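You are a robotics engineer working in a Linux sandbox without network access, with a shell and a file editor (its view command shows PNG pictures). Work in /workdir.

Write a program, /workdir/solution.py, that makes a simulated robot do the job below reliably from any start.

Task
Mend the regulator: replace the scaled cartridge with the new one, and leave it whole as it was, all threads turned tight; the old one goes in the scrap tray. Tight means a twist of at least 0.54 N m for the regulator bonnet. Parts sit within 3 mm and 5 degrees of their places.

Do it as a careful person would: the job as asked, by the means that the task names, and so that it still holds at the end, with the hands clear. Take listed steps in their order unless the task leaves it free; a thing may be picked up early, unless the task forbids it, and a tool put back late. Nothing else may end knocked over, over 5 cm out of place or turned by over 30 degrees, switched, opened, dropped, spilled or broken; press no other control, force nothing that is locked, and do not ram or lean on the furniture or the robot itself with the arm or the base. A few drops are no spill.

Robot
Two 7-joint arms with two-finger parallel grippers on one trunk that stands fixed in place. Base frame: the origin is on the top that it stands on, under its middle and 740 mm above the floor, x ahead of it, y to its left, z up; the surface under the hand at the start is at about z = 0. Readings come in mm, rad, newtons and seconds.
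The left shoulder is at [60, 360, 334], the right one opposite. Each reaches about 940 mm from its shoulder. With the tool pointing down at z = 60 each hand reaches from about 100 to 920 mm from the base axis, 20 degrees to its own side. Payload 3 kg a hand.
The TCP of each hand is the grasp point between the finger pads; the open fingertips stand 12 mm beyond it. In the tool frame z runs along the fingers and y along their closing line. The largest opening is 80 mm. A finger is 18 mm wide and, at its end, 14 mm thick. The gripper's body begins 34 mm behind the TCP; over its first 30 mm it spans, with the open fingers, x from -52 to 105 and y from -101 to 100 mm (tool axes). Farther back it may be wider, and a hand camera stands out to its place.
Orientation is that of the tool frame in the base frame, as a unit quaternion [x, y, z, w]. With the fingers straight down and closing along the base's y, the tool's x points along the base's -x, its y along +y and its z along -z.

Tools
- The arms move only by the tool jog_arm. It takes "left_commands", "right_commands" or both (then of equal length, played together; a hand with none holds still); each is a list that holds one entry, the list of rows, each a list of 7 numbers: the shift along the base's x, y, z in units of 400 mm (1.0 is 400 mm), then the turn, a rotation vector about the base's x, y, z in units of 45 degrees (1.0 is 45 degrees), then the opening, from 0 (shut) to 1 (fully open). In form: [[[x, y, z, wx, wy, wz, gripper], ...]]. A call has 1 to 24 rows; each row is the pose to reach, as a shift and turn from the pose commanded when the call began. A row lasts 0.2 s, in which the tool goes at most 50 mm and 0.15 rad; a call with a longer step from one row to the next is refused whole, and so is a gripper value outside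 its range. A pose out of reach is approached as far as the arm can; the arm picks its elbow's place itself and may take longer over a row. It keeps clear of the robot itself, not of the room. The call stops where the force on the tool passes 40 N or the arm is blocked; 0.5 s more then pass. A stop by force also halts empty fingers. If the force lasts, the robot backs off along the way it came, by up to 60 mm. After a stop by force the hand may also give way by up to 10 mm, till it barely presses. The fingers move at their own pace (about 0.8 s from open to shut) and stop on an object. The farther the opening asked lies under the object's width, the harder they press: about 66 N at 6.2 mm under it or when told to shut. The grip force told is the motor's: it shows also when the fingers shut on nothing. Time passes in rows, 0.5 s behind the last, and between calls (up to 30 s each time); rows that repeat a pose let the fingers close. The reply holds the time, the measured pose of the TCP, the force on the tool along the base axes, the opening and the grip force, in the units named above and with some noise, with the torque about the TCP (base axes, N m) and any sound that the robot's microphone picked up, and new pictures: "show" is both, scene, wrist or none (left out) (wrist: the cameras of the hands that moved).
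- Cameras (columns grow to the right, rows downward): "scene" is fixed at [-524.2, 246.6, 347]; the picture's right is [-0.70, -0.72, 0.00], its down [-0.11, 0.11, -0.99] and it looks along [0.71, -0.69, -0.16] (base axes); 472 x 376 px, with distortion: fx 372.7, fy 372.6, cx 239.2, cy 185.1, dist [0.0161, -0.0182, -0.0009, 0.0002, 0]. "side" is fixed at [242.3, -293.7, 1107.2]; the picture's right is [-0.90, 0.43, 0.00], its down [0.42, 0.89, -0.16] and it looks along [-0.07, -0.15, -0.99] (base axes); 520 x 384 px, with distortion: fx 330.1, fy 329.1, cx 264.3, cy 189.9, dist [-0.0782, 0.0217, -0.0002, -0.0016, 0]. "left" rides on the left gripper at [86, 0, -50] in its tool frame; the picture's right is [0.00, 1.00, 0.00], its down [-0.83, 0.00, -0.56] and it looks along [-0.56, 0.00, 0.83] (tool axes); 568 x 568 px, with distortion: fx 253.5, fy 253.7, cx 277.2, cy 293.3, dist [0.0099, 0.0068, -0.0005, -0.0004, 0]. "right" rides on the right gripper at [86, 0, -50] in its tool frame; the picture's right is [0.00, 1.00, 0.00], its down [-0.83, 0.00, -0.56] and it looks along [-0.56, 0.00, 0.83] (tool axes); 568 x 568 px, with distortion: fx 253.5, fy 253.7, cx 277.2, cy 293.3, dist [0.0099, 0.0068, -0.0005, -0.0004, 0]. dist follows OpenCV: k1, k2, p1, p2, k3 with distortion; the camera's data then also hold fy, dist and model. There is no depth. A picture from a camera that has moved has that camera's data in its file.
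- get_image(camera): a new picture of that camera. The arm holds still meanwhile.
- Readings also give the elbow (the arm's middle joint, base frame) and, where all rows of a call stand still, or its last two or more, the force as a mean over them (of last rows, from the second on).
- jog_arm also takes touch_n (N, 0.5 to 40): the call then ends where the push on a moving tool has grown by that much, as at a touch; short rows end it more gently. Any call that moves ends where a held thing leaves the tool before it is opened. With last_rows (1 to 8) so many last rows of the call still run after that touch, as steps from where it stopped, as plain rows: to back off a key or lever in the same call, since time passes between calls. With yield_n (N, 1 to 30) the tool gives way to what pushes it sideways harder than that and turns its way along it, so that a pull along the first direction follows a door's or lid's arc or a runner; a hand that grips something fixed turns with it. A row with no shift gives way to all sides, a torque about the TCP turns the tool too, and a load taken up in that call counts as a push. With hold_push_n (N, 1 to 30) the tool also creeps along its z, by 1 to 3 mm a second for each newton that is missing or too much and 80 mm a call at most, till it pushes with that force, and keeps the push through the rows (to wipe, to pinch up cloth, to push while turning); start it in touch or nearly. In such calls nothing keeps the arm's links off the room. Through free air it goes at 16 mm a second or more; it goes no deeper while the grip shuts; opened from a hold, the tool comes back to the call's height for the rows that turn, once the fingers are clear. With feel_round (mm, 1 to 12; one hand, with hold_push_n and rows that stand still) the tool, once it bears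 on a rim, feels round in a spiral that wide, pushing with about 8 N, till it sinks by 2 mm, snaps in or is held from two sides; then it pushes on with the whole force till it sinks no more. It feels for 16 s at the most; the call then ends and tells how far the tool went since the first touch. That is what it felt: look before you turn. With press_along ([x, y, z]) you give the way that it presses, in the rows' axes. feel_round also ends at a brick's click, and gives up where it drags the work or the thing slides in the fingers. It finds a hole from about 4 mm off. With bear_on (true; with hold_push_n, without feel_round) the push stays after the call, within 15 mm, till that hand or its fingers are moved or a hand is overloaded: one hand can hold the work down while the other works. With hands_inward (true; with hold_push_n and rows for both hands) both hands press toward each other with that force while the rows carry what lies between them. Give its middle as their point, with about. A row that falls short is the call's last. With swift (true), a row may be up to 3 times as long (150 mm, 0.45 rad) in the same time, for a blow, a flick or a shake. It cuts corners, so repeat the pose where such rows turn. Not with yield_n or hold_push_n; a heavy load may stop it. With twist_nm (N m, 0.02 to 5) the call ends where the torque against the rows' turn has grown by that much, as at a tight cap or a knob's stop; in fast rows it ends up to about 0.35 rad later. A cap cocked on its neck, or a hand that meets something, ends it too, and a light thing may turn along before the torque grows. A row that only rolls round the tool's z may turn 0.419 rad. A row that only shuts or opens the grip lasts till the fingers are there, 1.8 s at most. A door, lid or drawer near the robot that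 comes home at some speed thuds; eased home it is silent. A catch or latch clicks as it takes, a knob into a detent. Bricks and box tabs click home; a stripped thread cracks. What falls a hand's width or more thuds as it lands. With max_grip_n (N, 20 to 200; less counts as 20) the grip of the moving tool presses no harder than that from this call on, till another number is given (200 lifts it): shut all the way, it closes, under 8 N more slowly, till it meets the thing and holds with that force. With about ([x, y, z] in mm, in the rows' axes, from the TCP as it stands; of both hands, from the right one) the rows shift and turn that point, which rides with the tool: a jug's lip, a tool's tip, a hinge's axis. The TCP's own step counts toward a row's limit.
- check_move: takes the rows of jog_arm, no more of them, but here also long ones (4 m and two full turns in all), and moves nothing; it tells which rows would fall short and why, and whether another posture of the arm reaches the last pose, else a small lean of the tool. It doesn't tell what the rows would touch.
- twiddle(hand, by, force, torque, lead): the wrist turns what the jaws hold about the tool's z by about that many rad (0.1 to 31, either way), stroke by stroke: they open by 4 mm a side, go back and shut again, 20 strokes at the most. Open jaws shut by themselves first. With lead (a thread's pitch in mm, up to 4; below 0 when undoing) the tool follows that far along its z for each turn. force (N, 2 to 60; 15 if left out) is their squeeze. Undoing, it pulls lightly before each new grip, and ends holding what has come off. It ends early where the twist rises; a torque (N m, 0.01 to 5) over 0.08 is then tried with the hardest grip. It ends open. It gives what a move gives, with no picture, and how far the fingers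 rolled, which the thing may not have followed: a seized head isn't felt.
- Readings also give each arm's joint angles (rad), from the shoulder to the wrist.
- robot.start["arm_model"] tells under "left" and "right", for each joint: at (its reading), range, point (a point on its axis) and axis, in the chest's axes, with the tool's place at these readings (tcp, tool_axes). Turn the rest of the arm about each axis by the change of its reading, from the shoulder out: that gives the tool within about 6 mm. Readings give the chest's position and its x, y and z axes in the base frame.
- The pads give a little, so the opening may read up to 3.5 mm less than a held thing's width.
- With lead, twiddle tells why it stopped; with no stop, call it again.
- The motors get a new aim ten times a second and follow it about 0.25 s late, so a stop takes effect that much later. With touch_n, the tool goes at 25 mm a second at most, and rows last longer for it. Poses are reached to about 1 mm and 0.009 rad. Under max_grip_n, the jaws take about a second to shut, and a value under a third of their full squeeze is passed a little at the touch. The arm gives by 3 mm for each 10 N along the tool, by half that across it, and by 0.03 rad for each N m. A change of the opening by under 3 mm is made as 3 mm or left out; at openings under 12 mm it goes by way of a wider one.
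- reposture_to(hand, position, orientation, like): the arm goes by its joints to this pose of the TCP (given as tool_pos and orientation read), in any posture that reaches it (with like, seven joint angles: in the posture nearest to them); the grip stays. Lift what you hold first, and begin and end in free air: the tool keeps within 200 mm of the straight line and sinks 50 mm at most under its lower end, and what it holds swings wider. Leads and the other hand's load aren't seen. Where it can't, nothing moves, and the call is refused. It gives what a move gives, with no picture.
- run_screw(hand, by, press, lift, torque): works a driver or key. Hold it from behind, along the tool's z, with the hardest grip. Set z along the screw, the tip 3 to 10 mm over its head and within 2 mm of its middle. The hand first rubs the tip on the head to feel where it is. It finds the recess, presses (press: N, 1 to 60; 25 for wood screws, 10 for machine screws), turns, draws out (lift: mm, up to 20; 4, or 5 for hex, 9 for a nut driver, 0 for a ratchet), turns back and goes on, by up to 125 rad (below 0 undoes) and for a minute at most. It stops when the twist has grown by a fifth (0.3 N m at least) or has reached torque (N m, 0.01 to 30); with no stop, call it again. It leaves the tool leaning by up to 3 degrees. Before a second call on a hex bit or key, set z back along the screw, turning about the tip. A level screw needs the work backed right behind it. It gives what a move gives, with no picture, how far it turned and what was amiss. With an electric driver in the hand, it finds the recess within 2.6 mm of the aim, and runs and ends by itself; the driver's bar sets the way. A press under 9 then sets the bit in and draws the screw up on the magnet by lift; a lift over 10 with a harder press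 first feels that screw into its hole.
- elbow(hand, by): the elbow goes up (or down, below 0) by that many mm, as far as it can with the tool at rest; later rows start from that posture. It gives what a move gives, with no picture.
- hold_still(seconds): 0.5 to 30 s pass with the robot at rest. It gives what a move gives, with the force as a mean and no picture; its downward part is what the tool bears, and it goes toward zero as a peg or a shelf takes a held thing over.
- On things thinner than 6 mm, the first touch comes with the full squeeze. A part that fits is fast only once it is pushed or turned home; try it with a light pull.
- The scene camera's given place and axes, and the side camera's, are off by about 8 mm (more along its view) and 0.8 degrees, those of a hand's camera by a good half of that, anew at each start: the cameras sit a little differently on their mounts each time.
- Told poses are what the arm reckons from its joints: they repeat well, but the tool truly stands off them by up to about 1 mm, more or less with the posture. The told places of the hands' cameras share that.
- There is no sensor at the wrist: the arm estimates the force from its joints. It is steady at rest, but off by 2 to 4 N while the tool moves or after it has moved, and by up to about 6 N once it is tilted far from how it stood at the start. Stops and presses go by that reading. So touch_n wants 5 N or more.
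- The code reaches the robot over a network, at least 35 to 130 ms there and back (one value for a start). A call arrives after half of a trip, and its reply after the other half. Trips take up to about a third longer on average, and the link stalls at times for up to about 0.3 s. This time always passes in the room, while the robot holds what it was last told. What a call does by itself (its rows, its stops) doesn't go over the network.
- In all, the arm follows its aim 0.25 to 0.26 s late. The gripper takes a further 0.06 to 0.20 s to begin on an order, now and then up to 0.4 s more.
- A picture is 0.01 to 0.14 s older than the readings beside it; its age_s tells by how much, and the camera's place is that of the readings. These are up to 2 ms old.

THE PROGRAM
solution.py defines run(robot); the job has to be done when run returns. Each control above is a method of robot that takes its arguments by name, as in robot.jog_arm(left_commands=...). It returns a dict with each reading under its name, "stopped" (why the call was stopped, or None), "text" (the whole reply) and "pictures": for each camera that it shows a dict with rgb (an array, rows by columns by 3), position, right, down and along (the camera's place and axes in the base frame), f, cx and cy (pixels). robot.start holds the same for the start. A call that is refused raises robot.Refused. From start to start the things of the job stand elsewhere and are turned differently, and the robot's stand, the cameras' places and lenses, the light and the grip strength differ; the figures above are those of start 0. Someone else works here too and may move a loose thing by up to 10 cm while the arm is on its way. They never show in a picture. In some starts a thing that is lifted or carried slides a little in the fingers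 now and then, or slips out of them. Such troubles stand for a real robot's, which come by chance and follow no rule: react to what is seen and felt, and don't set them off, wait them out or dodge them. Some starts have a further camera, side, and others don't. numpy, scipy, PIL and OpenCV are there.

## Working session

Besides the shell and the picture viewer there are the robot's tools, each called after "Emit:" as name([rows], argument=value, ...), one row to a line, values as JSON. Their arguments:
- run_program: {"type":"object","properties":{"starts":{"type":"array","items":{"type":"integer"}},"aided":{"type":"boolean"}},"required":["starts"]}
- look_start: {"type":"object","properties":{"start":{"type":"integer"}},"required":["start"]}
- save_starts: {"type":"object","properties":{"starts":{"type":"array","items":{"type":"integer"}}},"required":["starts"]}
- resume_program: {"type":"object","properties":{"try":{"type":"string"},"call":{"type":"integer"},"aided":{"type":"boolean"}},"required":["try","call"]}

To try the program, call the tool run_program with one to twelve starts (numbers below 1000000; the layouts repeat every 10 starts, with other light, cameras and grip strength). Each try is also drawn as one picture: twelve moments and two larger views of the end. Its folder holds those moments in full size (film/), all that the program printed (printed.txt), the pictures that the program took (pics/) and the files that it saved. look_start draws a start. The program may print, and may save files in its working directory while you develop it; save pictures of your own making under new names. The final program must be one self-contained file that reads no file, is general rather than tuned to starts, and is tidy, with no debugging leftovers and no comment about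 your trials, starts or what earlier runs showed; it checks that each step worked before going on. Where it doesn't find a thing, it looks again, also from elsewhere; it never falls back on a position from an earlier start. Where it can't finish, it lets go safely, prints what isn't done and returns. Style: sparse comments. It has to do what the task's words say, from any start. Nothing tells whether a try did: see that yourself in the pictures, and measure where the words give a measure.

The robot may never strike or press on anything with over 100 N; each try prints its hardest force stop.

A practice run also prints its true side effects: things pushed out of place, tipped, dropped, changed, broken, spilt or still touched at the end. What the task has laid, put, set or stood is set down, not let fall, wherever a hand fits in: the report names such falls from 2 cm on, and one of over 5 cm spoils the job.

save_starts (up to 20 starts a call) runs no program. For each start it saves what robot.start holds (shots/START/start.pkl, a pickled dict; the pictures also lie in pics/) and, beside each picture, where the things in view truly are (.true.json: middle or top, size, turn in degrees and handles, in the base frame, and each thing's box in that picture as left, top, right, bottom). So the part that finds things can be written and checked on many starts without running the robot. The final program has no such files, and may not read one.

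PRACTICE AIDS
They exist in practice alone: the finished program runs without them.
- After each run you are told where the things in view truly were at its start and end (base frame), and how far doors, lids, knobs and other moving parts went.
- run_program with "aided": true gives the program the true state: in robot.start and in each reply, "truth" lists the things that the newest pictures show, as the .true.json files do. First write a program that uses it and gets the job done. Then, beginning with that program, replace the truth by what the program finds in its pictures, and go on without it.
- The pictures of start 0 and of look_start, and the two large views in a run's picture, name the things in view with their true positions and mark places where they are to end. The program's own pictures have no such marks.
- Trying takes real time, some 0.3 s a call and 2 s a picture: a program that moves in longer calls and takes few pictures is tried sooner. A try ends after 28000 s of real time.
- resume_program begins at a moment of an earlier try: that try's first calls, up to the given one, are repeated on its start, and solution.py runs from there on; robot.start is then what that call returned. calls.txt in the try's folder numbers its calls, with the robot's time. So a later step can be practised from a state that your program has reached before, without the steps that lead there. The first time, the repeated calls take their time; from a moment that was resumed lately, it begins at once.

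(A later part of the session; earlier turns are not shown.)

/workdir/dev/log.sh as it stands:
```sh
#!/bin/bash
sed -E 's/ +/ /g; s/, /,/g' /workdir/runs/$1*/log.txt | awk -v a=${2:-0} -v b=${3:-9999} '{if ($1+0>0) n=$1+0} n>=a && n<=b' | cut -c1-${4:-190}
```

```bash
cd /workdir; for n in 112 122 125 117 116; do echo "=== $n"; grep '^!!' runs/018_start$n/log.txt | grep -v 'heard\|MOVED\|slipped out' | cut -c4-140 | head -70; done
```

```text
=== 112
78 take_spring_out>lift>pick stopped in row 13 (left hand): the held thing left the tool; the commanded pose is now the measured one
92 INJECT spring [ 300.2 -200.3  215.5]
114 FIND spring [ 189. -148.   12.] 0.0 true [189.0, -147.0, 13.0] 90 n 114 rel [-112.   54.   13.]
129 INJECT old cartridge [ 309.3 -155.9  284.5]
191 INJECT new cartridge [ 147.6 -189.6  139.8]
210 FIND new cartridge [ 111. -223.   18.] 0.2 true [110.0, -220.0, 18.0] 80 n 210 rel [-191.  -19.   18.]
219 >pick>approach>descend>go ["left hand out of reach, approached as far as the arm can: row 4 (row 4: the arm would meet the robot's bo
220 >pick>approach>descend>go ["left hand out of reach, approached as far as the arm can: row 1 (row 1: the arm would meet the robot's bo
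221 >pick>approach>descend>go ["left hand out of reach, approached as far as the arm can: row 1 (row 1: the arm would meet the robot's bo
221 TROUBLE the left hand did not reach its aim
243 TROUBLE the new cartridge cannot be taken all the way
284 TROUBLE the spring is not where it was
348 FIND spring [ 188. -148.   12.] 0.0 true [189.0, -147.0, 13.0] 90 n 348 rel [-112.   54.   13.]
362 INJECT spring [ 189.6 -147.1  214.8]
378 FIND spring [163. -66.  21.] 1.6 true [162.0, -65.0, 21.0] 0 n 378 rel [-138.  136.   21.]
417 INJECT bonnet [238.4   8.9 215.8]
443 FIND bonnet [ 234. -271.   21.] -0.2 true [233.0, -273.0, 22.0] 103 n 443 rel [-68. -72.  22.]
457 >pick>approach>descend>go ["left hand out of reach, approached as far as the arm can: row 4 (row 4: the arm would meet the robot's bo
458 >pick>approach>descend>go ["left hand out of reach, approached as far as the arm can: row 1 (row 1: the arm would meet the robot's bo
459 >pick>approach>descend>go ["left hand out of reach, approached as far as the arm can: row 1 (row 1: the arm would meet the robot's bo
459 TROUBLE the left hand did not reach its aim
465 >pick>approach>descend>go ["left hand out of reach, approached as far as the arm can: row 4 (row 4: the arm would meet the robot's bo
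466 >pick>approach>descend>go ["left hand out of reach, approached as far as the arm can: row 1 (row 1: the arm would meet the robot's bo
467 >pick>approach>descend>go ["left hand out of reach, approached as far as the arm can: row 1 (row 1: the arm would meet the robot's bo
467 TROUBLE the left hand did not reach its aim
474 >pick>approach>descend>go ["left hand out of reach, approached as far as the arm can: row 4 (row 4: the arm would meet the robot's bo
475 >pick>approach>descend>go ["left hand out of reach, approached as far as the arm can: row 1 (row 1: the arm would meet the robot's bo
476 >pick>approach>descend>go ["left hand out of reach, approached as far as the arm can: row 1 (row 1: the arm would meet the robot's bo
476 TROUBLE the left hand did not reach its aim
485 TROUBLE the bonnet is not where it was
637 FIND bonnet [ 223. -296.   21.] -0.2 true [233.0, -273.0, 22.0] 103 n 637 rel [-68. -72.  22.]
650 >pick>approach>descend>go ["left hand out of reach, approached as far as the arm can: row 4 (row 4: the arm would meet the robot's bo
651 >pick>approach>descend>go ["left hand out of reach, approached as far as the arm can: row 1 (row 1: the arm would meet the robot's bo
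652 >pick>approach>descend>go ["left hand out of reach, approached as far as the arm can: row 1 (row 1: the arm would meet the robot's bo
652 TROUBLE the left hand did not reach its aim
657 TROUBLE the way down is not clear
661 >pick>approach>descend>go ["left hand out of reach, approached as far as the arm can: row 4 (row 4: the arm would meet the robot's bo
662 >pick>approach>descend>go ["left hand out of reach, approached as far as the arm can: row 1 (row 1: the arm would meet the robot's bo
663 >pick>approach>descend>go ["left hand out of reach, approached as far as the arm can: row 1 (row 1: the arm would meet the robot's bo
663 TROUBLE the left hand did not reach its aim
671 tch>lift>nudge>descend>go ["left hand out of reach, approached as far as the arm can: row 4 (row 4: the arm would meet the robot's bo
672 tch>lift>nudge>descend>go ["left hand out of reach, approached as far as the arm can: row 1 (row 1: the arm would meet the robot's bo
673 tch>lift>nudge>descend>go ["left hand out of reach, approached as far as the arm can: row 1 (row 1: the arm would meet the robot's bo
673 TROUBLE the left hand did not reach its aim
809 FIND bonnet [ 232. -276.   21.] -0.2 true [233.0, -273.0, 22.0] 103 n 809 rel [-68. -72.  22.]
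821 TROUBLE the bonnet is not where it was
963 FIND bonnet [ 234. -273.   21.] -0.2 true [233.0, -273.0, 22.0] 103 n 963 rel [-68. -72.  22.]
974 >pick>approach>descend>go ["left hand out of reach, approached as far as the arm can: row 4 (row 4: the arm would meet the robot's bo
975 >pick>approach>descend>go ["left hand out of reach, approached as far as the arm can: row 1 (row 1: the arm would meet the robot's bo
976 >pick>approach>descend>go ["left hand out of reach, approached as far as the arm can: row 1 (row 1: the arm would meet the robot's bo
976 TROUBLE the left hand did not reach its aim
984 >pick>approach>descend>go ["left hand out of reach, approached as far as the arm can: row 4 (row 4: the arm would meet the robot's bo
985 >pick>approach>descend>go ["left hand out of reach, approached as far as the arm can: row 1 (row 1: the arm would meet the robot's bo
986 >pick>approach>descend>go ["left hand out of reach, approached as far as the arm can: row 1 (row 1: the arm would meet the robot's bo
986 TROUBLE the left hand did not reach its aim
994 >pick>approach>descend>go ["left hand out of reach, approached as far as the arm can: row 4 (row 4: the arm would meet the robot's bo
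995 >pick>approach>descend>go ["left hand out of reach, approached as far as the arm can: row 1 (row 1: the arm would meet the robot's bo
996 >pick>approach>descend>go ["left hand out of reach, approached as far as the arm can: row 1 (row 1: the arm would meet the robot's bo
996 TROUBLE the left hand did not reach its aim
1002 TROUBLE the bonnet is not where it was
1150 FIND bonnet [ 231. -295.   41.] 1.6 true [233.0, -273.0, 22.0] 103 n 1150 rel [-68. -72.  22.]
1162 w_on>fit>fetch>lift>nudge ["left hand out of reach, approached as far as the arm can: row 15 (row 15: the arm would meet the robot's
1163 w_on>fit>fetch>lift>nudge ["left hand out of reach, approached as far as the arm can: row 2 (row 2: the arm would meet the robot's b
1163 TROUBLE the bonnet is out of clear reach
PRINT Stopped, as the bonnet is out of clear reach. Not done: screw the bonnet on tight; move the hands clear.
END t2809 calls 1165 cpu 894
=== 122
64 INJECT bonnet [ 300.6 -199.2  215.1]
84 FIND bonnet [ 390. -188.   21.] -0.2 true [391.0, -190.0, 22.0] 103 n 84 rel [90.  9. 22.]
91 INJECT spring [ 300.3 -199.5  215.4]
115 FIND spring [250.   9.  12.] 0.0 true [249.0, 7.0, 13.0] 90 n 115 rel [-50. 207.  13.]
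132 INJECT old cartridge [ 343.1 -173.   293.5]
273 FIND old cartridge [634. 252.  18.] 0.2 true [389.0, -157.0, 18.0] 80 n 273 rel [89. 42. 18.]
279 TROUBLE the old cartridge is not where it was
310 FIND old cartridge [640. 252.  18.] 0.2 true [389.0, -157.0, 18.0] 80 n 310 rel [89. 42. 18.]
314 TROUBLE the old cartridge is not where it was
336 FIND old cartridge [681. 237.  18.] 0.2 true [389.0, -157.0, 18.0] 80 n 336 rel [89. 42. 18.]
339 TROUBLE the old cartridge is not where it was
361 FIND old cartridge [630. 349.  18.] 0.2 true [389.0, -157.0, 18.0] 80 n 361 rel [89. 42. 18.]
368 TROUBLE the old cartridge is not where it was
391 FIND old cartridge [ 383. -159.   18.] 0.2 true [389.0, -157.0, 18.0] 80 n 391 rel [89. 42. 18.]
391 TROUBLE the old cartridge is out of clear reach
516 FIND old cartridge [ 392. -174.   18.] 0.2 true [389.0, -157.0, 18.0] 80 n 516 rel [89. 42. 18.]
523 TROUBLE the old cartridge is not where it was
630 FIND old cartridge [633. 336.  18.] 0.2 true [389.0, -157.0, 18.0] 80 n 630 rel [89. 42. 18.]
642 TROUBLE the old cartridge is not where it was
724 FIND old cartridge [693. 214.  18.] 0.2 true [389.0, -157.0, 18.0] 80 n 724 rel [89. 42. 18.]
737 TROUBLE the old cartridge is not where it was
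761 FIND old cartridge [ 386. -140.   18.] 0.2 true [389.0, -157.0, 18.0] 80 n 761 rel [89. 42. 18.]
769 TROUBLE the old cartridge is not where it was
875 FIND old cartridge [ 524. -340.   18.] 0.2 true [389.0, -157.0, 18.0] 80 n 875 rel [89. 42. 18.]
879 TROUBLE the old cartridge is not where it was
965 FIND old cartridge [ 560. -338.   18.] 0.2 true [389.0, -157.0, 18.0] 80 n 965 rel [89. 42. 18.]
974 TROUBLE the old cartridge is not where it was
1063 FIND old cartridge [ 375. -161.   18.] 0.2 true [389.0, -157.0, 18.0] 80 n 1063 rel [89. 42. 18.]
1070 TROUBLE the old cartridge is not where it was
1178 FIND old cartridge [681. 249.  18.] 0.2 true [389.0, -157.0, 18.0] 80 n 1178 rel [89. 42. 18.]
1188 TROUBLE the old cartridge is not where it was
PRINT Not done, as the old cartridge is not where it was: put the old cartridge in the scrap tray.
1201 INJECT new cartridge [ 147.2 -188.9  215.9]
1276 FIND new cartridge [ 223. -209.   28.] 1.6 true [222.0, -209.0, 28.0] 0 n 1276 rel [-79.  -9.  28.]
1282 TROUBLE the new cartridge is not where it was
1385 FIND new cartridge [633. 262.  18.] 0.2 true [222.0, -209.0, 28.0] 0 n 1385 rel [-79.  -9.  28.]
1389 TROUBLE the new cartridge is not where it was
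1416 FIND new cartridge [ 388. -154.   18.] 0.2 true [222.0, -209.0, 28.0] 0 n 1416 rel [-79.  -9.  28.]
1423 TROUBLE the new cartridge is not where it was
1561 FIND new cartridge [ 385. -159.   18.] 0.2 true [222.0, -209.0, 28.0] 0 n 1561 rel [-79.  -9.  28.]
1570 TROUBLE the new cartridge is not where it was
1685 FIND new cartridge [ 222. -211.   28.] 1.6 true [222.0, -209.0, 28.0] 0 n 1685 rel [-79.  -9.  28.]
1695 TROUBLE the new cartridge has been moved
1736 INJECT spring [248.2   7.5 214.8]
1749 FIND spring [230.  27.  12.] 0.0 true [229.0, 25.0, 13.0] 90 n 1749 rel [-70. 225.  13.]
1760 fetch>lift>pick>_jr>go stopped in row 4 (left hand): the held thing left the tool; the commanded pose is now the measured one
1771 FIND spring [235.   6.  12.] 0.0 true [235.0, 5.0, 13.0] 90 n 1771 rel [-64. 205.  13.]
1793 TROUBLE the spring cannot be taken all the way
1828 TROUBLE the bonnet is not where it was
1868 FIND bonnet [ 374. -221.   41.] 1.6 true [364.0, -196.0, 21.0] 104 n 1868 rel [63.  3. 21.]
1885 TROUBLE the fingers did not find the bonnet
1946 FIND bonnet [ 375. -204.   21.] -0.2 true [376.0, -206.0, 21.0] 104 n 1946 rel [75. -7. 21.]
1946 TROUBLE the bonnet is out of clear reach
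2070 FIND bonnet [ 377. -206.   21.] -0.2 true [376.0, -206.0, 21.0] 104 n 2070 rel [75. -7. 21.]
2070 TROUBLE the bonnet is out of clear reach
2086 FIND bonnet [ 375. -205.   21.] -0.2 true [376.0, -206.0, 21.0] 104 n 2086 rel [75. -7. 21.]
2086 TROUBLE the bonnet is out of clear reach
2104 FIND bonnet [ 376. -205.   21.] -0.2 true [376.0, -206.0, 21.0] 104 n 2104 rel [75. -7. 21.]
2104 TROUBLE the bonnet is out of clear reach
2122 FIND bonnet [ 376. -205.   21.] -0.2 true [376.0, -206.0, 21.0] 104 n 2122 rel [75. -7. 21.]
2122 TROUBLE the bonnet is out of clear reach
PRINT Stopped, as the bonnet is out of clear reach. Not done: screw the bonnet on tight; move the hands clear.
END t5317 calls 2122 cpu 2240
=== 125
64 INJECT bonnet [300.2 150.6 215.4]
85 FIND bonnet [201. 107.  21.] -0.2 true [203.0, 107.0, 22.0] 103 n 85 rel [-98. -43.  22.]
94 INJECT spring [ 384.9 -111.1  205.1]
106 FIND spring [ 351. -163.   12.] 0.0 true [351.0, -162.0, 13.0] 90 n 106 rel [  52. -312.   13.]
119 INJECT old cartridge [301.  149.5 139.7]
199 TROUBLE the fingers met something over the spring
208 FIND spring [ 352. -162.   12.] 0.0 true [351.0, -162.0, 13.0] 90 n 208 rel [  52. -312.   13.]
219 TROUBLE the fingers met something over the spring
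229 FIND spring [ 352. -164.   12.] 0.0 true [351.0, -162.0, 13.0] 90 n 229 rel [  52. -312.   13.]
249 TROUBLE the spring cannot be taken all the way
262 INJECT spring [275.5 -29.4 206.2]
282 FIND spring [293. -18.  12.] 0.0 true [292.0, -18.0, 13.0] 90 n 282 rel [  -8. -168.   13.]
306 TROUBLE the spring cannot be taken all the way
351 TROUBLE the fingers met something over the bonnet
363 _jf>find>visit>travel>_hs stopped (right hand): the held thing left the tool; the commanded pose is now the measured one
363 TROUBLE the right arm was stopped on its way (stopped (right hand): the held thing left the tool; the commanded pose is now the measu
363 FIND bonnet None None true [86.0, -76.0, 22.0] 103 n 363 rel [-214. -227.   22.]
373 FIND bonnet [ 85. -75.  21.] -0.2 true [86.0, -76.0, 22.0] 103 n 373 rel [-214. -227.   22.]
380 ch>lift>nudge>visit>travel>_hs REFUSED it found no way there; nothing moved
383 travel>_hs>go ['left hand out of reach, approached as far as the arm can: row 3 (row 3: the arm would meet the other arm; short by 21
384 travel>_hs>go ['left hand out of reach, approached as far as the arm can: row 1 (row 1: the arm would meet the other arm; short by 20
385 travel>_hs>go ['left hand out of reach, approached as far as the arm can: row 1 (row 1: the arm would meet the other arm; short by 20
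385 TROUBLE the left hand did not reach its aim
386 recover>_jr>rise>go ['left hand out of reach, approached as far as the arm can: row 1 (row 1: the arm would meet the other arm; short
387 recover>_jr>rise>go ['left hand out of reach, approached as far as the arm can: row 1 (row 1: the arm would meet the other arm; short
388 recover>_jr>rise>go ['left hand out of reach, approached as far as the arm can: row 1 (row 1: the arm would meet the other arm; short
388 TROUBLE the left hand did not reach its aim
393 ch>lift>nudge>visit>travel>_hs REFUSED it found no way there; nothing moved
396 travel>_hs>go ['left hand out of reach, approached as far as the arm can: row 2 (row 2: the arm would meet the other arm; short by 9.
397 travel>_hs>go ['left hand out of reach, approached as far as the arm can: row 1 (row 1: the arm would meet the other arm; short by 11
398 travel>_hs>go ['left hand out of reach, approached as far as the arm can: row 1 (row 1: the arm would meet the other arm; short by 12
398 TROUBLE the left hand did not reach its aim
400 ch>lift>nudge>visit>travel>_hs REFUSED it found no way there; nothing moved
403 travel>_hs>go ['left hand out of reach, approached as far as the arm can: row 1 (row 1: the arm would meet the other arm; short by 25
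404 travel>_hs>go ['left hand out of reach, approached as far as the arm can: row 1 (row 1: the arm would meet the other arm; short by 24
405 travel>_hs>go ['left hand out of reach, approached as far as the arm can: row 1 (row 1: the arm would meet the other arm; short by 24
405 TROUBLE the left hand did not reach its aim
406 recover>_jr>rise>go ['left hand out of reach, approached as far as the arm can: row 1 (row 1: the arm would meet the other arm; short
407 recover>_jr>rise>go ['left hand out of reach, approached as far as the arm can: row 1 (row 1: the arm would meet the other arm; short
408 recover>_jr>rise>go ['left hand out of reach, approached as far as the arm can: row 1 (row 1: the arm would meet the other arm; short
408 TROUBLE the left hand did not reach its aim
413 ch>lift>nudge>visit>travel>_hs REFUSED it found no way there; nothing moved
416 travel>_hs>go ['left hand out of reach, approached as far as the arm can: row 1 (row 1: the arm would meet the other arm; short by 5.
417 travel>_hs>go ['left hand out of reach, approached as far as the arm can: row 1 (row 1: the arm would meet the other arm; short by 12
418 travel>_hs>go ['left hand out of reach, approached as far as the arm can: row 1 (row 1: the arm would meet the other arm; short by 12
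418 TROUBLE the left hand did not reach its aim
419 ch>lift>nudge>visit>travel>_hs REFUSED it found no way there; nothing moved
420 travel>_hs>go ['left hand out of reach, approached as far as the arm can: row 1 (row 1: the arm would meet the other arm; short by 3.
423 travel>_hs>go ['left hand out of reach, approached as far as the arm can: row 1 (row 1: the arm would meet the other arm; short by 7.
424 travel>_hs>go ['left hand out of reach, approached as far as the arm can: row 1 (row 1: the arm would meet the other arm; short by 7.
425 travel>_hs>go ['left hand out of reach, approached as far as the arm can: row 1 (row 1: the arm would meet the other arm; short by 7.
425 TROUBLE the left hand did not reach its aim
426 ch>lift>nudge>visit>travel>_hs REFUSED it found no way there; nothing moved
427 travel>_hs>go ['left hand out of reach, approached as far as the arm can: row 1 (row 1: the arm would meet the other arm; short by 3.
428 travel>_hs>go ['left hand out of reach, approached as far as the arm can: row 1 (row 1: the arm would meet the other arm; short by 3.
429 travel>_hs>go ['left hand out of reach, approached as far as the arm can: row 1 (row 1: the arm would meet the other arm; short by 3.
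429 TROUBLE the left hand did not reach its aim
430 ch>lift>nudge>visit>travel>_hs REFUSED it found no way there; nothing moved
431 travel>_hs>go ['left hand out of reach, approached as far as the arm can: row 1 (row 1: the arm would meet the other arm; short by 3.
432 travel>_hs>go ['left hand out of reach, approached as far as the arm can: row 1 (row 1: the arm would meet the other arm; short by 3.
433 travel>_hs>go ['left hand out of reach, approached as far as the arm can: row 1 (row 1: the arm would meet the other arm; short by 3.
433 TROUBLE the left hand did not reach its aim
434 ch>lift>nudge>visit>travel>_hs REFUSED it found no way there; nothing moved
435 travel>_hs>go ['left hand out of reach, approached as far as the arm can: row 1 (row 1: the arm would meet the other arm; short by 3.
436 travel>_hs>go ['left hand out of reach, approached as far as the arm can: row 1 (row 1: the arm would meet the other arm; short by 3.
437 travel>_hs>go ['left hand out of reach, approached as far as the arm can: row 1 (row 1: the arm would meet the other arm; short by 3.
437 TROUBLE the left hand did not reach its aim
438 ch>lift>nudge>visit>travel>_hs REFUSED it found no way there; nothing moved
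439 travel>_hs>go ['left hand out of reach, approached as far as the arm can: row 1 (row 1: the arm would meet the other arm; short by 3.
440 travel>_hs>go ['left hand out of reach, approached as far as the arm can: row 1 (row 1: the arm would meet the other arm; short by 3.
=== 117
116 INJECT spring [ 99.3 -49.3 215. ]
142 FIND spring [ 155. -111.   21.] 1.6 true [158.0, -110.0, 21.0] 0 n 142 rel [-59.  60.  21.]
157 INJECT old cartridge [ 99.  -49.2 214.7]
219 FIND old cartridge [-252. -501.   18.] 0.2 true [230.0, 44.0, 18.0] 80 n 219 rel [-131.  -94.   18.]
225 TROUBLE the old cartridge is not where it was
245 FIND old cartridge [-239. -502.   18.] 0.2 true [230.0, 44.0, 18.0] 80 n 245 rel [-131.  -94.   18.]
250 TROUBLE the old cartridge is not where it was
256 FIND old cartridge [-270. -478.   18.] 0.2 true [230.0, 44.0, 18.0] 80 n 256 rel [-131.  -94.   18.]
259 TROUBLE the old cartridge is not where it was
283 FIND old cartridge [-239. -504.   18.] 0.2 true [230.0, 44.0, 18.0] 80 n 283 rel [-131.  -94.   18.]
289 TROUBLE the old cartridge is not where it was
314 FIND old cartridge [-239. -504.   28.] 1.6 true [230.0, 44.0, 18.0] 80 n 314 rel [-131.  -94.   18.]
322 h>lift>pick>approach>feel stopped in row 3 (right hand): the force on the tool passed its limit at 40 N (the readings are from after 
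324 TROUBLE the fingers met something over the old cartridge
348 FIND old cartridge [-268. -478.   18.] 0.2 true [230.0, 44.0, 18.0] 80 n 348 rel [-131.  -94.   18.]
352 TROUBLE the old cartridge is not where it was
376 FIND old cartridge [-241. -499.   18.] 0.2 true [230.0, 44.0, 18.0] 80 n 376 rel [-131.  -94.   18.]
382 TROUBLE the old cartridge is not where it was
472 FIND old cartridge [216.  37.  18.] 0.2 true [230.0, 44.0, 18.0] 80 n 472 rel [-131.  -94.   18.]
483 TROUBLE the old cartridge is not where it was
622 FIND old cartridge [225.  50.  18.] 0.2 true [230.0, 44.0, 18.0] 80 n 622 rel [-131.  -94.   18.]
632 TROUBLE the old cartridge has been moved
640 TROUBLE the old cartridge is not where it was
802 FIND old cartridge [217.  36.  18.] 0.2 true [230.0, 44.0, 18.0] 80 n 802 rel [-131.  -94.   18.]
809 TROUBLE the old cartridge has been moved
814 TROUBLE the old cartridge is not where it was
858 _jf>find>visit>travel>_hs REFUSED it found no way there; nothing moved
985 FIND old cartridge [218.  35.  18.] 0.2 true [230.0, 44.0, 18.0] 80 n 985 rel [-131.  -94.   18.]
1018 INJECT new cartridge [246.8 -84.9 214.8]
1034 FIND new cartridge [199. -53.  18.] 0.2 true [200.0, -52.0, 18.0] 80 n 1034 rel [-101.    2.   18.]
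1054 TROUBLE the new cartridge cannot be taken all the way
1069 TROUBLE the way down is not clear
1089 TROUBLE the way down is not clear
1110 TROUBLE the way down is not clear
1163 INJECT spring [ 156.8 -109.7  214.9]
1190 FIND spring [177. -78.  12.] 0.0 true [180.0, -77.0, 13.0] 90 n 1190 rel [-81.  27.  13.]
1210 TROUBLE the spring cannot be taken all the way
1225 TROUBLE the way down is not clear
1247 TROUBLE the way down is not clear
1268 TROUBLE the way down is not clear
1290 TROUBLE the way down is not clear
1312 TROUBLE the way down is not clear
1334 TROUBLE the way down is not clear
1354 TROUBLE the way down is not clear
1375 TROUBLE the way down is not clear
1397 TROUBLE the way down is not clear
1419 TROUBLE the way down is not clear
1441 TROUBLE the way down is not clear
1462 TROUBLE the way down is not clear
1487 TROUBLE the way down is not clear
1507 TROUBLE the way down is not clear
PRINT Stopped, as the way down is not clear. Not done: fit the spring; screw the bonnet on tight; move the hands clear.
END t3684 calls 1515 cpu 996
=== 116
66 INJECT bonnet [ 375.4 -176.7  199.1]
82 FIND bonnet [ 199. -319.   21.] -0.2 true [199.0, -320.0, 22.0] 103 n 82 rel [  -3. -470.   22.]
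91 INJECT spring [200.5 150.3 215. ]
109 FIND spring [274.  75.  12.] 0.0 true [277.0, 76.0, 13.0] 90 n 109 rel [ 76. -74.  13.]
123 INJECT old cartridge [200.4 149.7 140.1]
162 TROUBLE the new cartridge has been moved
174 INJECT new cartridge [356.4 150.6 140.3]
184 FIND new cartridge [367. 188.  18.] 0.2 true [367.0, 189.0, 18.0] 80 n 184 rel [167.  39.  18.]
202 TROUBLE the new cartridge cannot be taken all the way
243 fetch>lift>pick>_jr>go stopped in row 5 (right hand): the held thing left the tool; the commanded pose is now the measured one
260 FIND spring [379.  98.  12.] 0.0 true [378.0, 98.0, 13.0] 90 n 260 rel [177. -53.  13.]
271 INJECT spring [363.4  94.9 215.6]
281 FIND spring [381. 105.  12.] 0.0 true [379.0, 107.0, 13.0] 90 n 281 rel [178. -44.  13.]
300 TROUBLE the spring cannot be taken all the way
312 it_spring>fit>visit>travel>_hs REFUSED it found no way there; nothing moved
345 h>lift>pick>approach>feel ["left hand out of reach, approached as far as the arm can: row 6 (row 6: the arm would meet the robot's bo
347 TROUBLE the fingers did not find the bonnet
351 find>visit>retire>travel>_hs REFUSED it found no way there; nothing moved
365 FIND bonnet [ 199. -319.   21.] -0.2 true [199.0, -320.0, 22.0] 103 n 365 rel [  -3. -470.   22.]
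382 fetch>lift>pick>_jr>go SLID regulator bonnet [12.24 -0.23 10.07] [ 5.17 -0.37 16.71] t 56
382 INJECT bonnet [ 202.1 -309.3  139.9]
400 FIND bonnet [ 329. -204.   21.] -0.2 true [330.0, -199.0, 21.0] 104 n 400 rel [ 128. -349.   21.]
421 TROUBLE the bonnet cannot be taken all the way
439 TROUBLE the bonnet cannot be taken all the way
460 TROUBLE the bonnet cannot be taken all the way
END t1322 calls 534 cpu 245
```

```bash
cd /workdir; dev/log.sh 018_start117 1210 1250 170 | grep -v find_part; echo; dev/log.sh 018_start125 186 222 170;  dev/log.sh 018_start125 340 364 170
```

```text
1210 fetch>park>_jr>rise>go l t2896 [383.2,-39.5,214.2] y-7.7 F [-1.3,-0.5,-1.0] T -0.04 g 47.5 
!! 1210 TROUBLE the spring cannot be taken all the way
 # station l [410.67 -43.82 16.12] yaw 9.29 lean -0.30 sweep 0.0 room 77
 # station l [ 98.91 -50.01 111. ] yaw -0.38 lean 1.27 sweep 0.0 room 53
1211 fit>fetch>lift>pick>approach>open l t2900 cpu2.7 [383.3,-39.6,214.2] y-7.7 F [-1.2,-0.5,-1.0] T -0.04 g 47.5 
1212 lift>pick>approach>visit>travel>_hs l t2902 [395.3,-44.7,221.8] y-67.2 F [-1.4,-0.9,-1.1] T -0.01 g 47.5 dev 0.03 
1213 lift>pick>approach>visit>travel>_hs l t2905 [403.9,-45.9,221.4] y-127.5 F [-0.6,-1.1,-1.3] T 0.07 g 47.5 dev 0.02 
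1214 lift>pick>approach>visit>travel>_hs l t2907 [410.3,-43.9,214.8] y172.3 F [0.0,-1.0,-0.2] T 0.07 g 47.5 dev 0.01 
1215 fit_spring>fit>fetch>lift>pick>approach PIC p210 
 # trace [411.19 -50.66 6.15] 0.98
1216 lift>pick>approach>descend>go l t2914 [411.2,-50.5,65.8] y172.3 F [1.2,-2.0,-0.9] T 0.01 g 47.5 
1217 fit_spring>fit>fetch>lift>pick>approach PIC p211 
 # trace [410.68 -50.05 6.16] 0.91
1218 lift>pick>approach>descend>go l t2917 [410.5,-49.8,48.0] y173.2 F [-0.4,-1.6,0.1] T -0.01 g 47.5 
1219 fetch>lift>pick>approach>feel l t2919 [411.3,-50.1,16.1] y173.2 F [0.8,-1.9,-0.6] T 0.07 g 47.5 
1220 fit_spring>fit>fetch>lift>pick>grip l t2921 [411.3,-50.0,16.1] y173.2 F [0.7,-1.9,-0.6] T 0.07 g 23.8 [spring [-12. -0. 8.] t90] 
1221 fetch>lift>pick>_jr>go l t2922 [410.7,-50.1,140.2] y173.2 F [0.3,-1.0,-1.3] T -0.09 g 23.8 [spring [-11. -1. 8.] t90] 
1222 lift>pick>_jr>rise>go l t2924 [410.4,-49.9,214.9] y173.2 F [0.3,-1.2,-1.0] T -0.02 g 23.8 [spring [-12. -0. 8.] t90] 
1223 fit_spring>fit>visit>travel>_hs l t2926 [299.9,-62.6,195.6] y-137.1 F [0.7,-2.9,-1.6] T -0.1 g 23.8 dev 0.00 [spring [-11. -0. 7.] t88] 
1224 fit_spring>fit>visit>travel>_hs l t2928 [193.0,-61.1,196.4] y-62.3 F [1.4,-1.8,-0.5] T -0.21 g 23.8 dev 0.02 [spring [-12. 0. 7.] t124] 
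1225 fit_spring>fit>visit>travel>_hs l t2930 [98.6,-49.8,214.8] y-21.8 F [1.4,-1.0,-0.3] T -0.13 g 23.8 dev 0.03 [spring [-12. -1. 8.] t180] 
!! 1225 TROUBLE the way down is not clear
 # station r [ 320. -280. 17.] yaw -3.17 lean -0.30 sweep 0.0 room 34
 # station l [ 320. -280. 17.] yaw -9.46 lean -0.30 sweep 0.0 room 64
1226 recover>park>visit>travel>_hs l t2934 cpu1.6 [168.7,-128.7,195.3] y-61.6 F [0.8,-1.0,-1.9] T -0.08 g 23.8 dev 0.02 [spring [-12. -0. 7.] t127] 
1227 recover>park>visit>travel>_hs l t2936 [244.6,-206.9,194.4] y-134.1 F [1.1,-0.9,-1.6] T -0.05 g 23.8 dev 0.02 [spring [-12. 0. 7.] t91] 
1228 recover>park>visit>travel>_hs l t2938 [319.9,-280.2,214.9] y178.3 F [0.0,-0.5,-1.3] T -0.04 g 23.8 dev 0.02 [spring [-11. 0. 7.] t90] 
1229 recover>park PIC p212 
1230 recover>park>set_down>descend>go l t2946 [320.1,-280.0,40.4] y178.3 F [1.1,-1.1,-1.2] T 0.03 g 23.8 [spring [-11. 0. 7.] t90] 
1231 recover>park>set_down>feel l t2951 [320.2,-279.8,23.1] y178.4 F [-0.4,-1.2,-0.5] T 0.09 g 23.8 [spring [-11. -0. 8.] t90] 
1232 recover>park>set_down>feel l t2954 [320.2,-280.0,16.0] y178.3 F [0.2,-1.4,-0.6] T 0.05 g 23.8 [spring [-11. 0. 8.] t90] STOP
1233 recover>park>set_down>release>open l t2956 [320.2,-280.0,16.0] y178.3 F [0.4,-1.6,-1.0] T 0.03 g 47.8 
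1234 recover>park>_jr>rise>go l t2957 [319.7,-280.0,215.1] y178.4 F [0.3,-0.3,-0.9] T -0.08 g 47.8 
 # station l [ 319.73 -280. 16.12] yaw 9.40 lean -0.30 sweep 0.0 room 64
 # station l [ 98.91 -50.01 111. ] yaw -0.45 lean 1.27 sweep 0.0 room 50
1235 fit>fetch>lift>pick>approach>open l t2961 cpu2.9 [319.9,-279.9,215.3] y178.3 F [0.3,-0.3,-1.0] T -0.06 g 47.8 
1236 lift>pick>approach>visit>travel>_hs l t2962 [319.9,-279.9,215.3] y178.3 F [0.3,-0.4,-0.9] T -0.05 g 47.8 dev 0.00 
1237 fit_spring>fit>fetch>lift>pick>approach PIC p213 
 # trace [ 319.37 -280.44 6.26] 0.98
1238 lift>pick>approach>descend>go l t2970 [319.1,-280.2,65.3] y178.9 F [0.9,-0.5,-0.9] T 0.02 g 47.8 
1239 fit_spring>fit>fetch>lift>pick>approach PIC p214 
 # trace [ 319.46 -280.23 6.25] 0.87
1240 lift>pick>approach>descend>go l t2972 [319.8,-280.2,48.0] y178.4 F [0.8,-2.0,-0.3] T 0.03 g 47.8 
1241 fetch>lift>pick>approach>feel l t2975 [319.4,-280.2,16.3] y178.4 F [-0.2,-1.2,-0.3] T 0.02 g 47.8 
1242 fit_spring>fit>fetch>lift>pick>grip l t2976 [319.5,-280.1,16.3] y178.4 F [-0.1,-1.3,-0.2] T 0.03 g 23.8 [spring [-11. 0. 8.] t90] 
1243 fetch>lift>pick>_jr>go l t2978 [319.3,-279.9,140.7] y178.4 F [0.5,-0.2,-1.5] T -0.13 g 23.8 [spring [-11. -1. 7.] t90] 
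1244 lift>pick>_jr>rise>go l t2979 [319.3,-280.2,214.9] y178.4 F [0.0,-1.5,-1.0] T 0.07 g 23.8 [spring [-11. 0. 7.] t90] 
1245 fit_spring>fit>visit>travel>_hs l t2981 [242.6,-206.7,193.5] y-134.6 F [1.0,-1.8,-0.9] T -0.1 g 23.8 dev 0.02 [spring [-11. -0. 7.] t92] 
1246 fit_spring>fit>visit>travel>_hs l t2983 [168.1,-128.0,194.0] y-63.6 F [1.3,-1.1,-2.0] T -0.16 g 23.8 dev 0.02 [spring [-11. -0. 8.] t128] 
1247 fit_spring>fit>visit>travel>_hs l t2985 [99.1,-49.7,214.9] y-25.9 F [1.3,-1.6,-0.5] T -0.17 g 23.8 dev 0.01 [spring [-11. 0. 7.] t179] 
!! 1247 TROUBLE the way down is not clear
 # station r [ 384. -216. 17.] yaw -2.78 lean -0.30 sweep 0.0 room 78
 # station l [ 384. -216. 17.] yaw -9.06 lean -0.30 sweep 0.0 room 77
1248 recover>park>visit>travel>_hs l t2989 cpu1.6 [183.7,-110.7,183.5] y-53.9 F [1.4,-0.1,-2.0] T 0.05 g 23.8 dev 0.02 [spring [-11. 1. 7.] t132] 
1249 recover>park>visit>travel>_hs l t2991 [282.6,-167.2,182.1] y-115.9 F [1.2,-0.7,-1.4] T -0.08 g 23.8 dev 0.01 [spring [-10. -0. 7.] t96] 
1250 recover>park>visit>travel>_hs l t2993 [384.4,-215.7,214.5] y-158.9 F [-0.2,-1.2,-1.5] T -0.12 g 23.8 dev 0.01 [spring [-11. -0. 7.] t90] 

186 fit_new>check_home>probe>feel r t467 [300.8,149.9,106.2] y12.3 F [-0.4,-0.9,-1.4] T 0.09 g 0.0 STOP
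187 fit_new>check_home>probe>go r t468 [301.0,150.0,108.3] y11.8 F [-0.6,0.3,0.1] T 0.01 g 0.0 
188 fit_new>check_home>probe>feel r t472 [301.0,150.1,106.2] y11.8 F [0.9,-0.9,2.0] T -0.08 g 0.0 STOP
189 check_home>probe>_jr>rise>go r t474 [301.1,149.3,215.4] y11.8 F [-0.7,1.0,2.0] T -0.08 g 0.0 
 # station r [ 345.3 -172.9 14. ] yaw 7.33 lean 0.00 sweep 0.0 room 15
 # station r [301.03 149.83 111. ] yaw -2.96 lean 1.57 sweep 0.0 room 20
190 fit>fetch>lift>pick>approach>open r t478 cpu2.8 [301.1,149.3,215.1] y11.8 F [-0.9,0.9,1.8] T -0.08 g 48.0 
191 lift>pick>approach>visit>travel>_hs r t480 [363.1,-21.7,228.8] y35.9 F [2.6,1.3,0.0] T -0.01 g 48.0 dev 0.06 
192 lift>pick>approach>visit>travel>_hs r t482 [345.3,-172.9,215.7] y60.2 F [1.0,1.3,1.5] T -0.08 g 48.0 dev 0.01 
193 fit_spring>fit>fetch>lift>pick>approach PIC p16 
 # find_part spring 0.99 [ 344.3 -171.9 4.12 0. ] true [351.0,-162.0,13.0] 90 -35.0
 # trace [ 344.67 -172.39 4.1 ] 0.99
194 lift>pick>approach>descend>go r t490 [345.2,-172.6,63.5] y55.0 F [0.3,0.8,2.6] T 0.12 g 48.0 
195 fit_spring>fit>fetch>lift>pick>approach PIC p17 
 # find_part spring 1.00 [ 343.67 -172.39 4.04 0. ] true [351.0,-162.0,13.0] 90 -35.0
 # trace [ 344.47 -172.6 4.12] 0.97
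196 lift>pick>approach>descend>go r t493 cpu1.0 [344.4,-172.7,46.1] y55.8 F [0.5,0.6,-0.5] T 0.01 g 48.0 
!! 197 MOVED bonnet spanner [465.0,-234.0,22.0] [ 462. -231. 40.] 23
197 fetch>lift>pick>approach>feel r t495 [345.3,-173.0,22.6] y55.8 F [0.3,0.8,2.3] T 0.0 g 48.0 STOP
!! 198 MOVED bonnet spanner [462.0,-231.0,40.0] [ 462. -232. 37.] 19
198 fit>fetch>lift>pick>approach>feel r t496 [344.8,-172.6,25.1] y55.9 F [0.0,-0.1,2.0] T -0.1 g 47.9 
199 fetch>lift>pick>approach>feel r t498 [345.6,-172.8,22.7] y55.8 F [1.2,-1.2,3.0] T 0.03 g 48.0 STOP
!! 199 TROUBLE the fingers met something over the spring
!! 200 MOVED bonnet spanner [462.0,-232.0,39.0] [ 464. -235. 22.] 2
200 recover>_jr>rise>go r t500 [344.6,-172.7,214.6] y55.8 F [0.2,0.3,-0.3] T -0.3 g 48.0 
 # station r [ 215.6 -172.8 400. ] yaw 0.00 lean 0.00 sweep 0.0 room 83
201 _jf>find>visit>travel>_hs r t502 [302.8,-171.5,323.7] y26.6 F [0.8,0.3,1.1] T -0.16 g 48.0 dev 0.01 
202 _jf>find>visit>travel>_hs r t504 [216.0,-172.5,400.1] y0.2 F [0.5,-0.6,-0.2] T -0.01 g 48.0 dev 0.01 
203 fit_spring>fit>recall>_jf>find PIC p18 
 # find_part spring 0.95 [ 344.6 -174.8 4.06 0. ] true [351.0,-162.0,13.0] 90 -35.0
 # find_part spring 0.32 [258.6 135.2 4.71 0. ] true [351.0,-162.0,13.0] 90 -35.0
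 # station r [ 289.6 -174.8 250. ] yaw 0.00 lean 0.00 sweep 0.0 room 35
204 _jf>find>visit>travel>_hs r t508 cpu2.1 [290.5,-174.6,250.3] y0.2 F [0.2,0.1,0.6] T 0.08 g 48.0 dev 0.01 
205 fit_spring>fit>recall>_jf>find PIC p19 
 # station r [ 344.6 -229.8 250. ] yaw 1.57 lean 0.00 sweep 0.0 room 48
206 _jf>find>visit>travel>_hs r t511 [319.5,-200.5,250.3] y45.0 F [-0.9,0.5,1.4] T -0.03 g 48.0 dev 0.04 
207 _jf>find>visit>travel>_hs r t513 [345.2,-229.9,249.9] y90.2 F [1.4,0.8,0.4] T -0.08 g 48.0 dev 0.06 
208 fit_spring>fit>recall>_jf>find PIC p20 
 # find_part spring 0.97 [ 344.6 -171.8 4.06 0. ] true [351.0,-162.0,13.0] 90 -35.0
 # find_part bonnet 0.00 None true [203.0,107.0,22.0] 103 65.0
 # find_part bonnet 0.10 [ 388.6 -207.8 2.62 -0.21] true [203.0,107.0,22.0] 103 65.0
 # find_part old cartridge 0.04 [ 78.42 -139.46 0. 1.57] true [70.0,-147.0,32.0] 0 121.0
 # find_part old cartridge 0.11 [ 364.6 -203.8 2.88 0.17] true [70.0,-147.0,32.0] 0 121.0
!! 208 FIND spring [ 352. -162. 12.] 0.0 true [351.0,-162.0,13.0] 90 n 208 rel [ 52. -312. 13.]
 # station r [ 343. -173.87 16.98] yaw 4.06 lean 0.70 sweep 0.0 room 20
 # station r [301.03 149.83 111. ] yaw 1.94 lean -0.87 sweep 0.0 room 54
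209 fit>fetch>lift>pick>approach>open r t526 cpu11.0 [345.2,-229.8,249.9] y90.0 F [1.1,0.8,0.3] T -0.07 g 48.0 
210 lift>pick>approach>visit>travel>_hs r t528 [380.8,-120.6,333.8] y23.3 F [0.2,-1.8,-0.5] T -0.1 g 48.0 dev 0.02 
211 lift>pick>approach>visit>travel>_hs r t530 [382.8,-130.0,285.0] y-99.8 F [-0.8,-3.3,-1.5] T 0.03 g 48.0 dev 0.03 
212 lift>pick>approach>visit>travel>_hs r t532 [342.9,-174.3,214.7] y-127.9 F [-0.6,-1.3,0.5] T -0.07 g 48.0 dev 0.03 
213 fit_spring>fit>fetch>lift>pick>approach PIC p21 
 # find_part spring 0.91 [ 343.6 -172.8 4.12 0. ] true [351.0,-162.0,13.0] 90 -35.0
 # trace [ 343.5 -172.98 4.13] 1.00
214 lift>pick>approach>descend>go r t540 [341.9,-175.8,66.8] y-123.7 F [0.7,-4.1,0.3] T 0.16 g 48.0 
215 fit_spring>fit>fetch>lift>pick>approach PIC p22 
 # find_part spring 0.95 [ 343.5 -172.98 4.06 0. ] true [351.0,-162.0,13.0] 90 -35.0
 # trace [ 343.24 -172.03 4.11] 0.85
216 lift>pick>approach>descend>go r t542 [342.1,-174.1,48.9] y-124.7 F [0.0,-2.4,-0.6] T -0.06 g 48.0 
!! 217 MOVED bonnet spanner [464.0,-235.0,22.0] [ 461. -233. 38.] 21
217 fetch>lift>pick>approach>feel r t545 [342.4,-173.6,24.5] y-124.7 F [-0.9,-2.6,3.3] T 0.02 g 48.0 STOP
218 fit>fetch>lift>pick>approach>feel r t546 [341.5,-174.0,27.1] y-124.6 F [-0.2,-3.1,1.7] T -0.07 g 47.9 
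219 fetch>lift>pick>approach>feel r t548 [342.0,-174.1,24.1] y-124.7 F [-1.4,-1.5,4.3] T -0.11 g 47.9 STOP
!! 219 TROUBLE the fingers met something over the spring
!! 220 MOVED bonnet spanner [461.0,-233.0,38.0] [ 463. -234. 22.] 2
220 recover>_jr>rise>go r t550 [341.5,-173.9,214.5] y-124.8 F [-0.2,-1.1,0.3] T -0.19 g 48.0 
 # station r [ 212. -174.1 400. ] yaw 0.00 lean 0.00 sweep 0.0 room 81
221 _jf>find>visit>travel>_hs r t552 [326.6,-74.1,342.6] y-80.1 F [1.7,-1.9,0.3] T -0.02 g 48.0 dev 0.01 
222 _jf>find>visit>travel>_hs r t554 [255.4,-76.1,393.2] y-27.5 F [1.0,1.1,0.9] T 0.07 g 48.0 dev 0.00 
340 fit_spring>check_home>probe>feel r t848 [301.2,150.2,132.4] y34.1 F [1.2,-0.1,1.5] T -0.03 g 0.0 STOP
341 check_home>probe>_jr>rise>go r t849 [301.2,149.2,215.2] y34.1 F [2.1,1.2,-0.2] T 0.04 g 0.0 
 # station r [190.01 119. 17.67] yaw 2.29 lean 0.70 sweep 0.0 room -48
 # station l [190.01 119. 17.67] yaw 2.29 lean 0.70 sweep 0.0 room -863
 # station r [191. 117.87 17.99] yaw 2.29 lean 0.50 sweep 0.0 room -8
 # station l [191. 117.87 17.99] yaw 2.29 lean 0.50 sweep 0.0 room 3
 # station r [180.21 130.2 18.58] yaw 2.29 lean 0.20 sweep 0.0 room 21
342 fit>fetch>lift>pick>approach>open r t855 cpu4.4 [301.1,149.2,214.8] y34.1 F [2.0,1.2,-0.4] T 0.02 g 33.0 
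343 lift>pick>approach>visit>travel>_hs r t857 [236.6,143.7,214.3] y83.0 F [1.1,-0.1,1.1] T -0.05 g 33.0 dev 0.06 
344 lift>pick>approach>visit>travel>_hs r t858 [180.4,130.1,214.9] y131.1 F [-0.8,0.0,2.3] T -0.11 g 33.0 dev 0.10 
345 screw_on>fit>fetch>lift>pick>approach PIC p39 
 # find_part bonnet 0.99 [192.03 118.83 2.29 -0.21] true [203.0,107.0,22.0] 103 65.0
 # find_part bonnet 0.06 [259.03 121.83 1.54 -0.21] true [203.0,107.0,22.0] 103 65.0
 # trace [192.32 118.29 2.31] 0.97
346 lift>pick>approach>descend>go r t866 [181.6,129.9,84.7] y132.1 F [0.5,-0.3,0.3] T 0.01 g 33.0 
347 screw_on>fit>fetch>lift>pick>approach PIC p40 
 # find_part bonnet 0.99 [192.32 119.29 2.24 -0.21] true [203.0,107.0,22.0] 103 65.0
 # find_part bonnet 0.06 [256.32 102.29 2.56 -0.21] true [203.0,107.0,22.0] 103 65.0
 # trace [192.43 118.1 2.31] 0.94
348 lift>pick>approach>descend>go r t868 [181.3,129.9,67.1] y132.1 F [2.5,-0.2,0.7] T 0.06 g 33.0 
349 fetch>lift>pick>approach>feel r t872 [181.4,130.4,27.1] y132.1 F [1.3,0.1,-0.1] T -0.13 g 32.9 [bonnet [30. -0. 11.] t102] STOP
350 fit>fetch>lift>pick>approach>feel r t873 [181.9,130.0,29.5] y132.1 F [1.2,0.3,0.7] T -0.08 g 32.7 [bonnet [31. -0. 12.] t102] 
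351 fetch>lift>pick>approach>feel r t875 [181.7,130.1,26.3] y132.1 F [-0.3,-1.3,2.8] T -0.07 g 32.7 [bonnet [31. 0. 11.] t102] STOP
!! 351 TROUBLE the fingers met something over the bonnet
352 recover>_jr>rise>go r t877 [180.9,129.5,214.4] y132.1 F [0.8,-0.1,-3.3] T -0.18 g 32.7 [bonnet [31. -0. 11.] t102] 
 # station r [301.03 149.83 159. ] yaw 1.95 lean 0.00 sweep 0.0 room 37
353 screw_on>fit>recall>probe r t879 [181.0,129.6,214.3] y132.1 F [0.9,0.0,-1.8] T -0.18 g 32.7 [bonnet [31. -1. 11.] t102] 
354 fit>recall>probe>visit>travel>_hs r t881 [317.2,177.6,225.8] y111.0 F [0.1,0.0,-2.1] T 0.0 g 32.7 dev 0.06 [bonnet [30. 0. 12.] t89] 
355 fit>recall>probe>visit>travel>_hs r t882 [300.8,149.9,214.9] y111.9 F [0.6,-0.1,-1.7] T -0.07 g 32.7 dev 0.02 [bonnet [31. 0. 11.] t91] 
356 fit>recall>probe>descend>go r t883 [300.3,150.2,200.4] y111.9 F [1.9,-0.7,-1.4] T 0.0 g 32.7 [bonnet [31. -0. 11.] t90] 
357 screw_on>fit>recall>probe>feel r t888 [300.3,150.5,174.6] y111.9 F [0.1,0.9,-0.5] T -0.08 g 32.7 [bonnet [31. -0. 12.] t90] 
358 screw_on>fit>recall>probe>feel r t893 [300.4,150.5,150.8] y111.9 F [1.0,0.7,0.0] T 0.04 g 32.7 [bonnet [31. -0. 12.] t90] 
359 recall>probe>_jr>rise>go r t894 [300.1,150.1,214.8] y111.9 F [1.0,0.1,-1.4] T -0.16 g 32.7 [bonnet [30. 0. 12.] t90] 
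 # station r [171.03 149.83 400. ] yaw 0.00 lean 0.00 sweep 0.0 room 81
360 _jf>find>visit>travel>_hs r t898 [241.0,162.3,308.4] y55.5 F [2.2,1.0,-1.4] T -0.01 g 32.7 dev 0.01 [bonnet [31. 1. 11.] t90] 
361 _jf>find>visit>travel>_hs r t900 [170.9,149.6,399.5] y0.3 F [1.1,2.1,-2.0] T -0.05 g 32.7 dev 0.09 [bonnet [31. 1. 12.] t89] 
362 screw_on>fit>recall>_jf>find PIC p41 
 # find_part bonnet 0.47 [200.03 -17.17 0. 1.57] true [140.0,150.0,388.0] 89 -91.0
 # find_part bonnet 0.34 [335.03 19.83 2.16 -0.21] true [140.0,150.0,388.0] 89 -91.0
 # station r [145.03 -17.17 250. ] yaw 0.00 lean 0.00 sweep 0.0 room 54
!! 363 _jf>find>visit>travel>_hs stopped (right hand): the held thing left the tool; the commanded pose is now the measured one
!! 363 _jf>find>visit>travel>_hs ['heard: thud,thud']
363 _jf>find>visit>travel>_hs r t904 cpu3.6 [170.6,150.2,400.1] y-0.2 F [-0.2,0.4,-0.6] T -0.05 g 0.0 dev 0.38 STOP
!! 363 TROUBLE the right arm was stopped on its way (stopped (right hand): the held thing left the tool; the commanded pose is now the measured one)
!! 363 FIND bonnet None None true [86.0,-76.0,22.0] 103 n 363 rel [-214. -227. 22.]
 # station r [171.03 149.83 400. ] yaw 0.00 lean 0.00 sweep 0.0 room 79
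364 _jf>find>visit>travel>_hs r t906 [170.6,150.2,400.1] y-0.2 F [-0.1,0.5,-0.5] T -0.08 g 0.0 dev 0.00 
```

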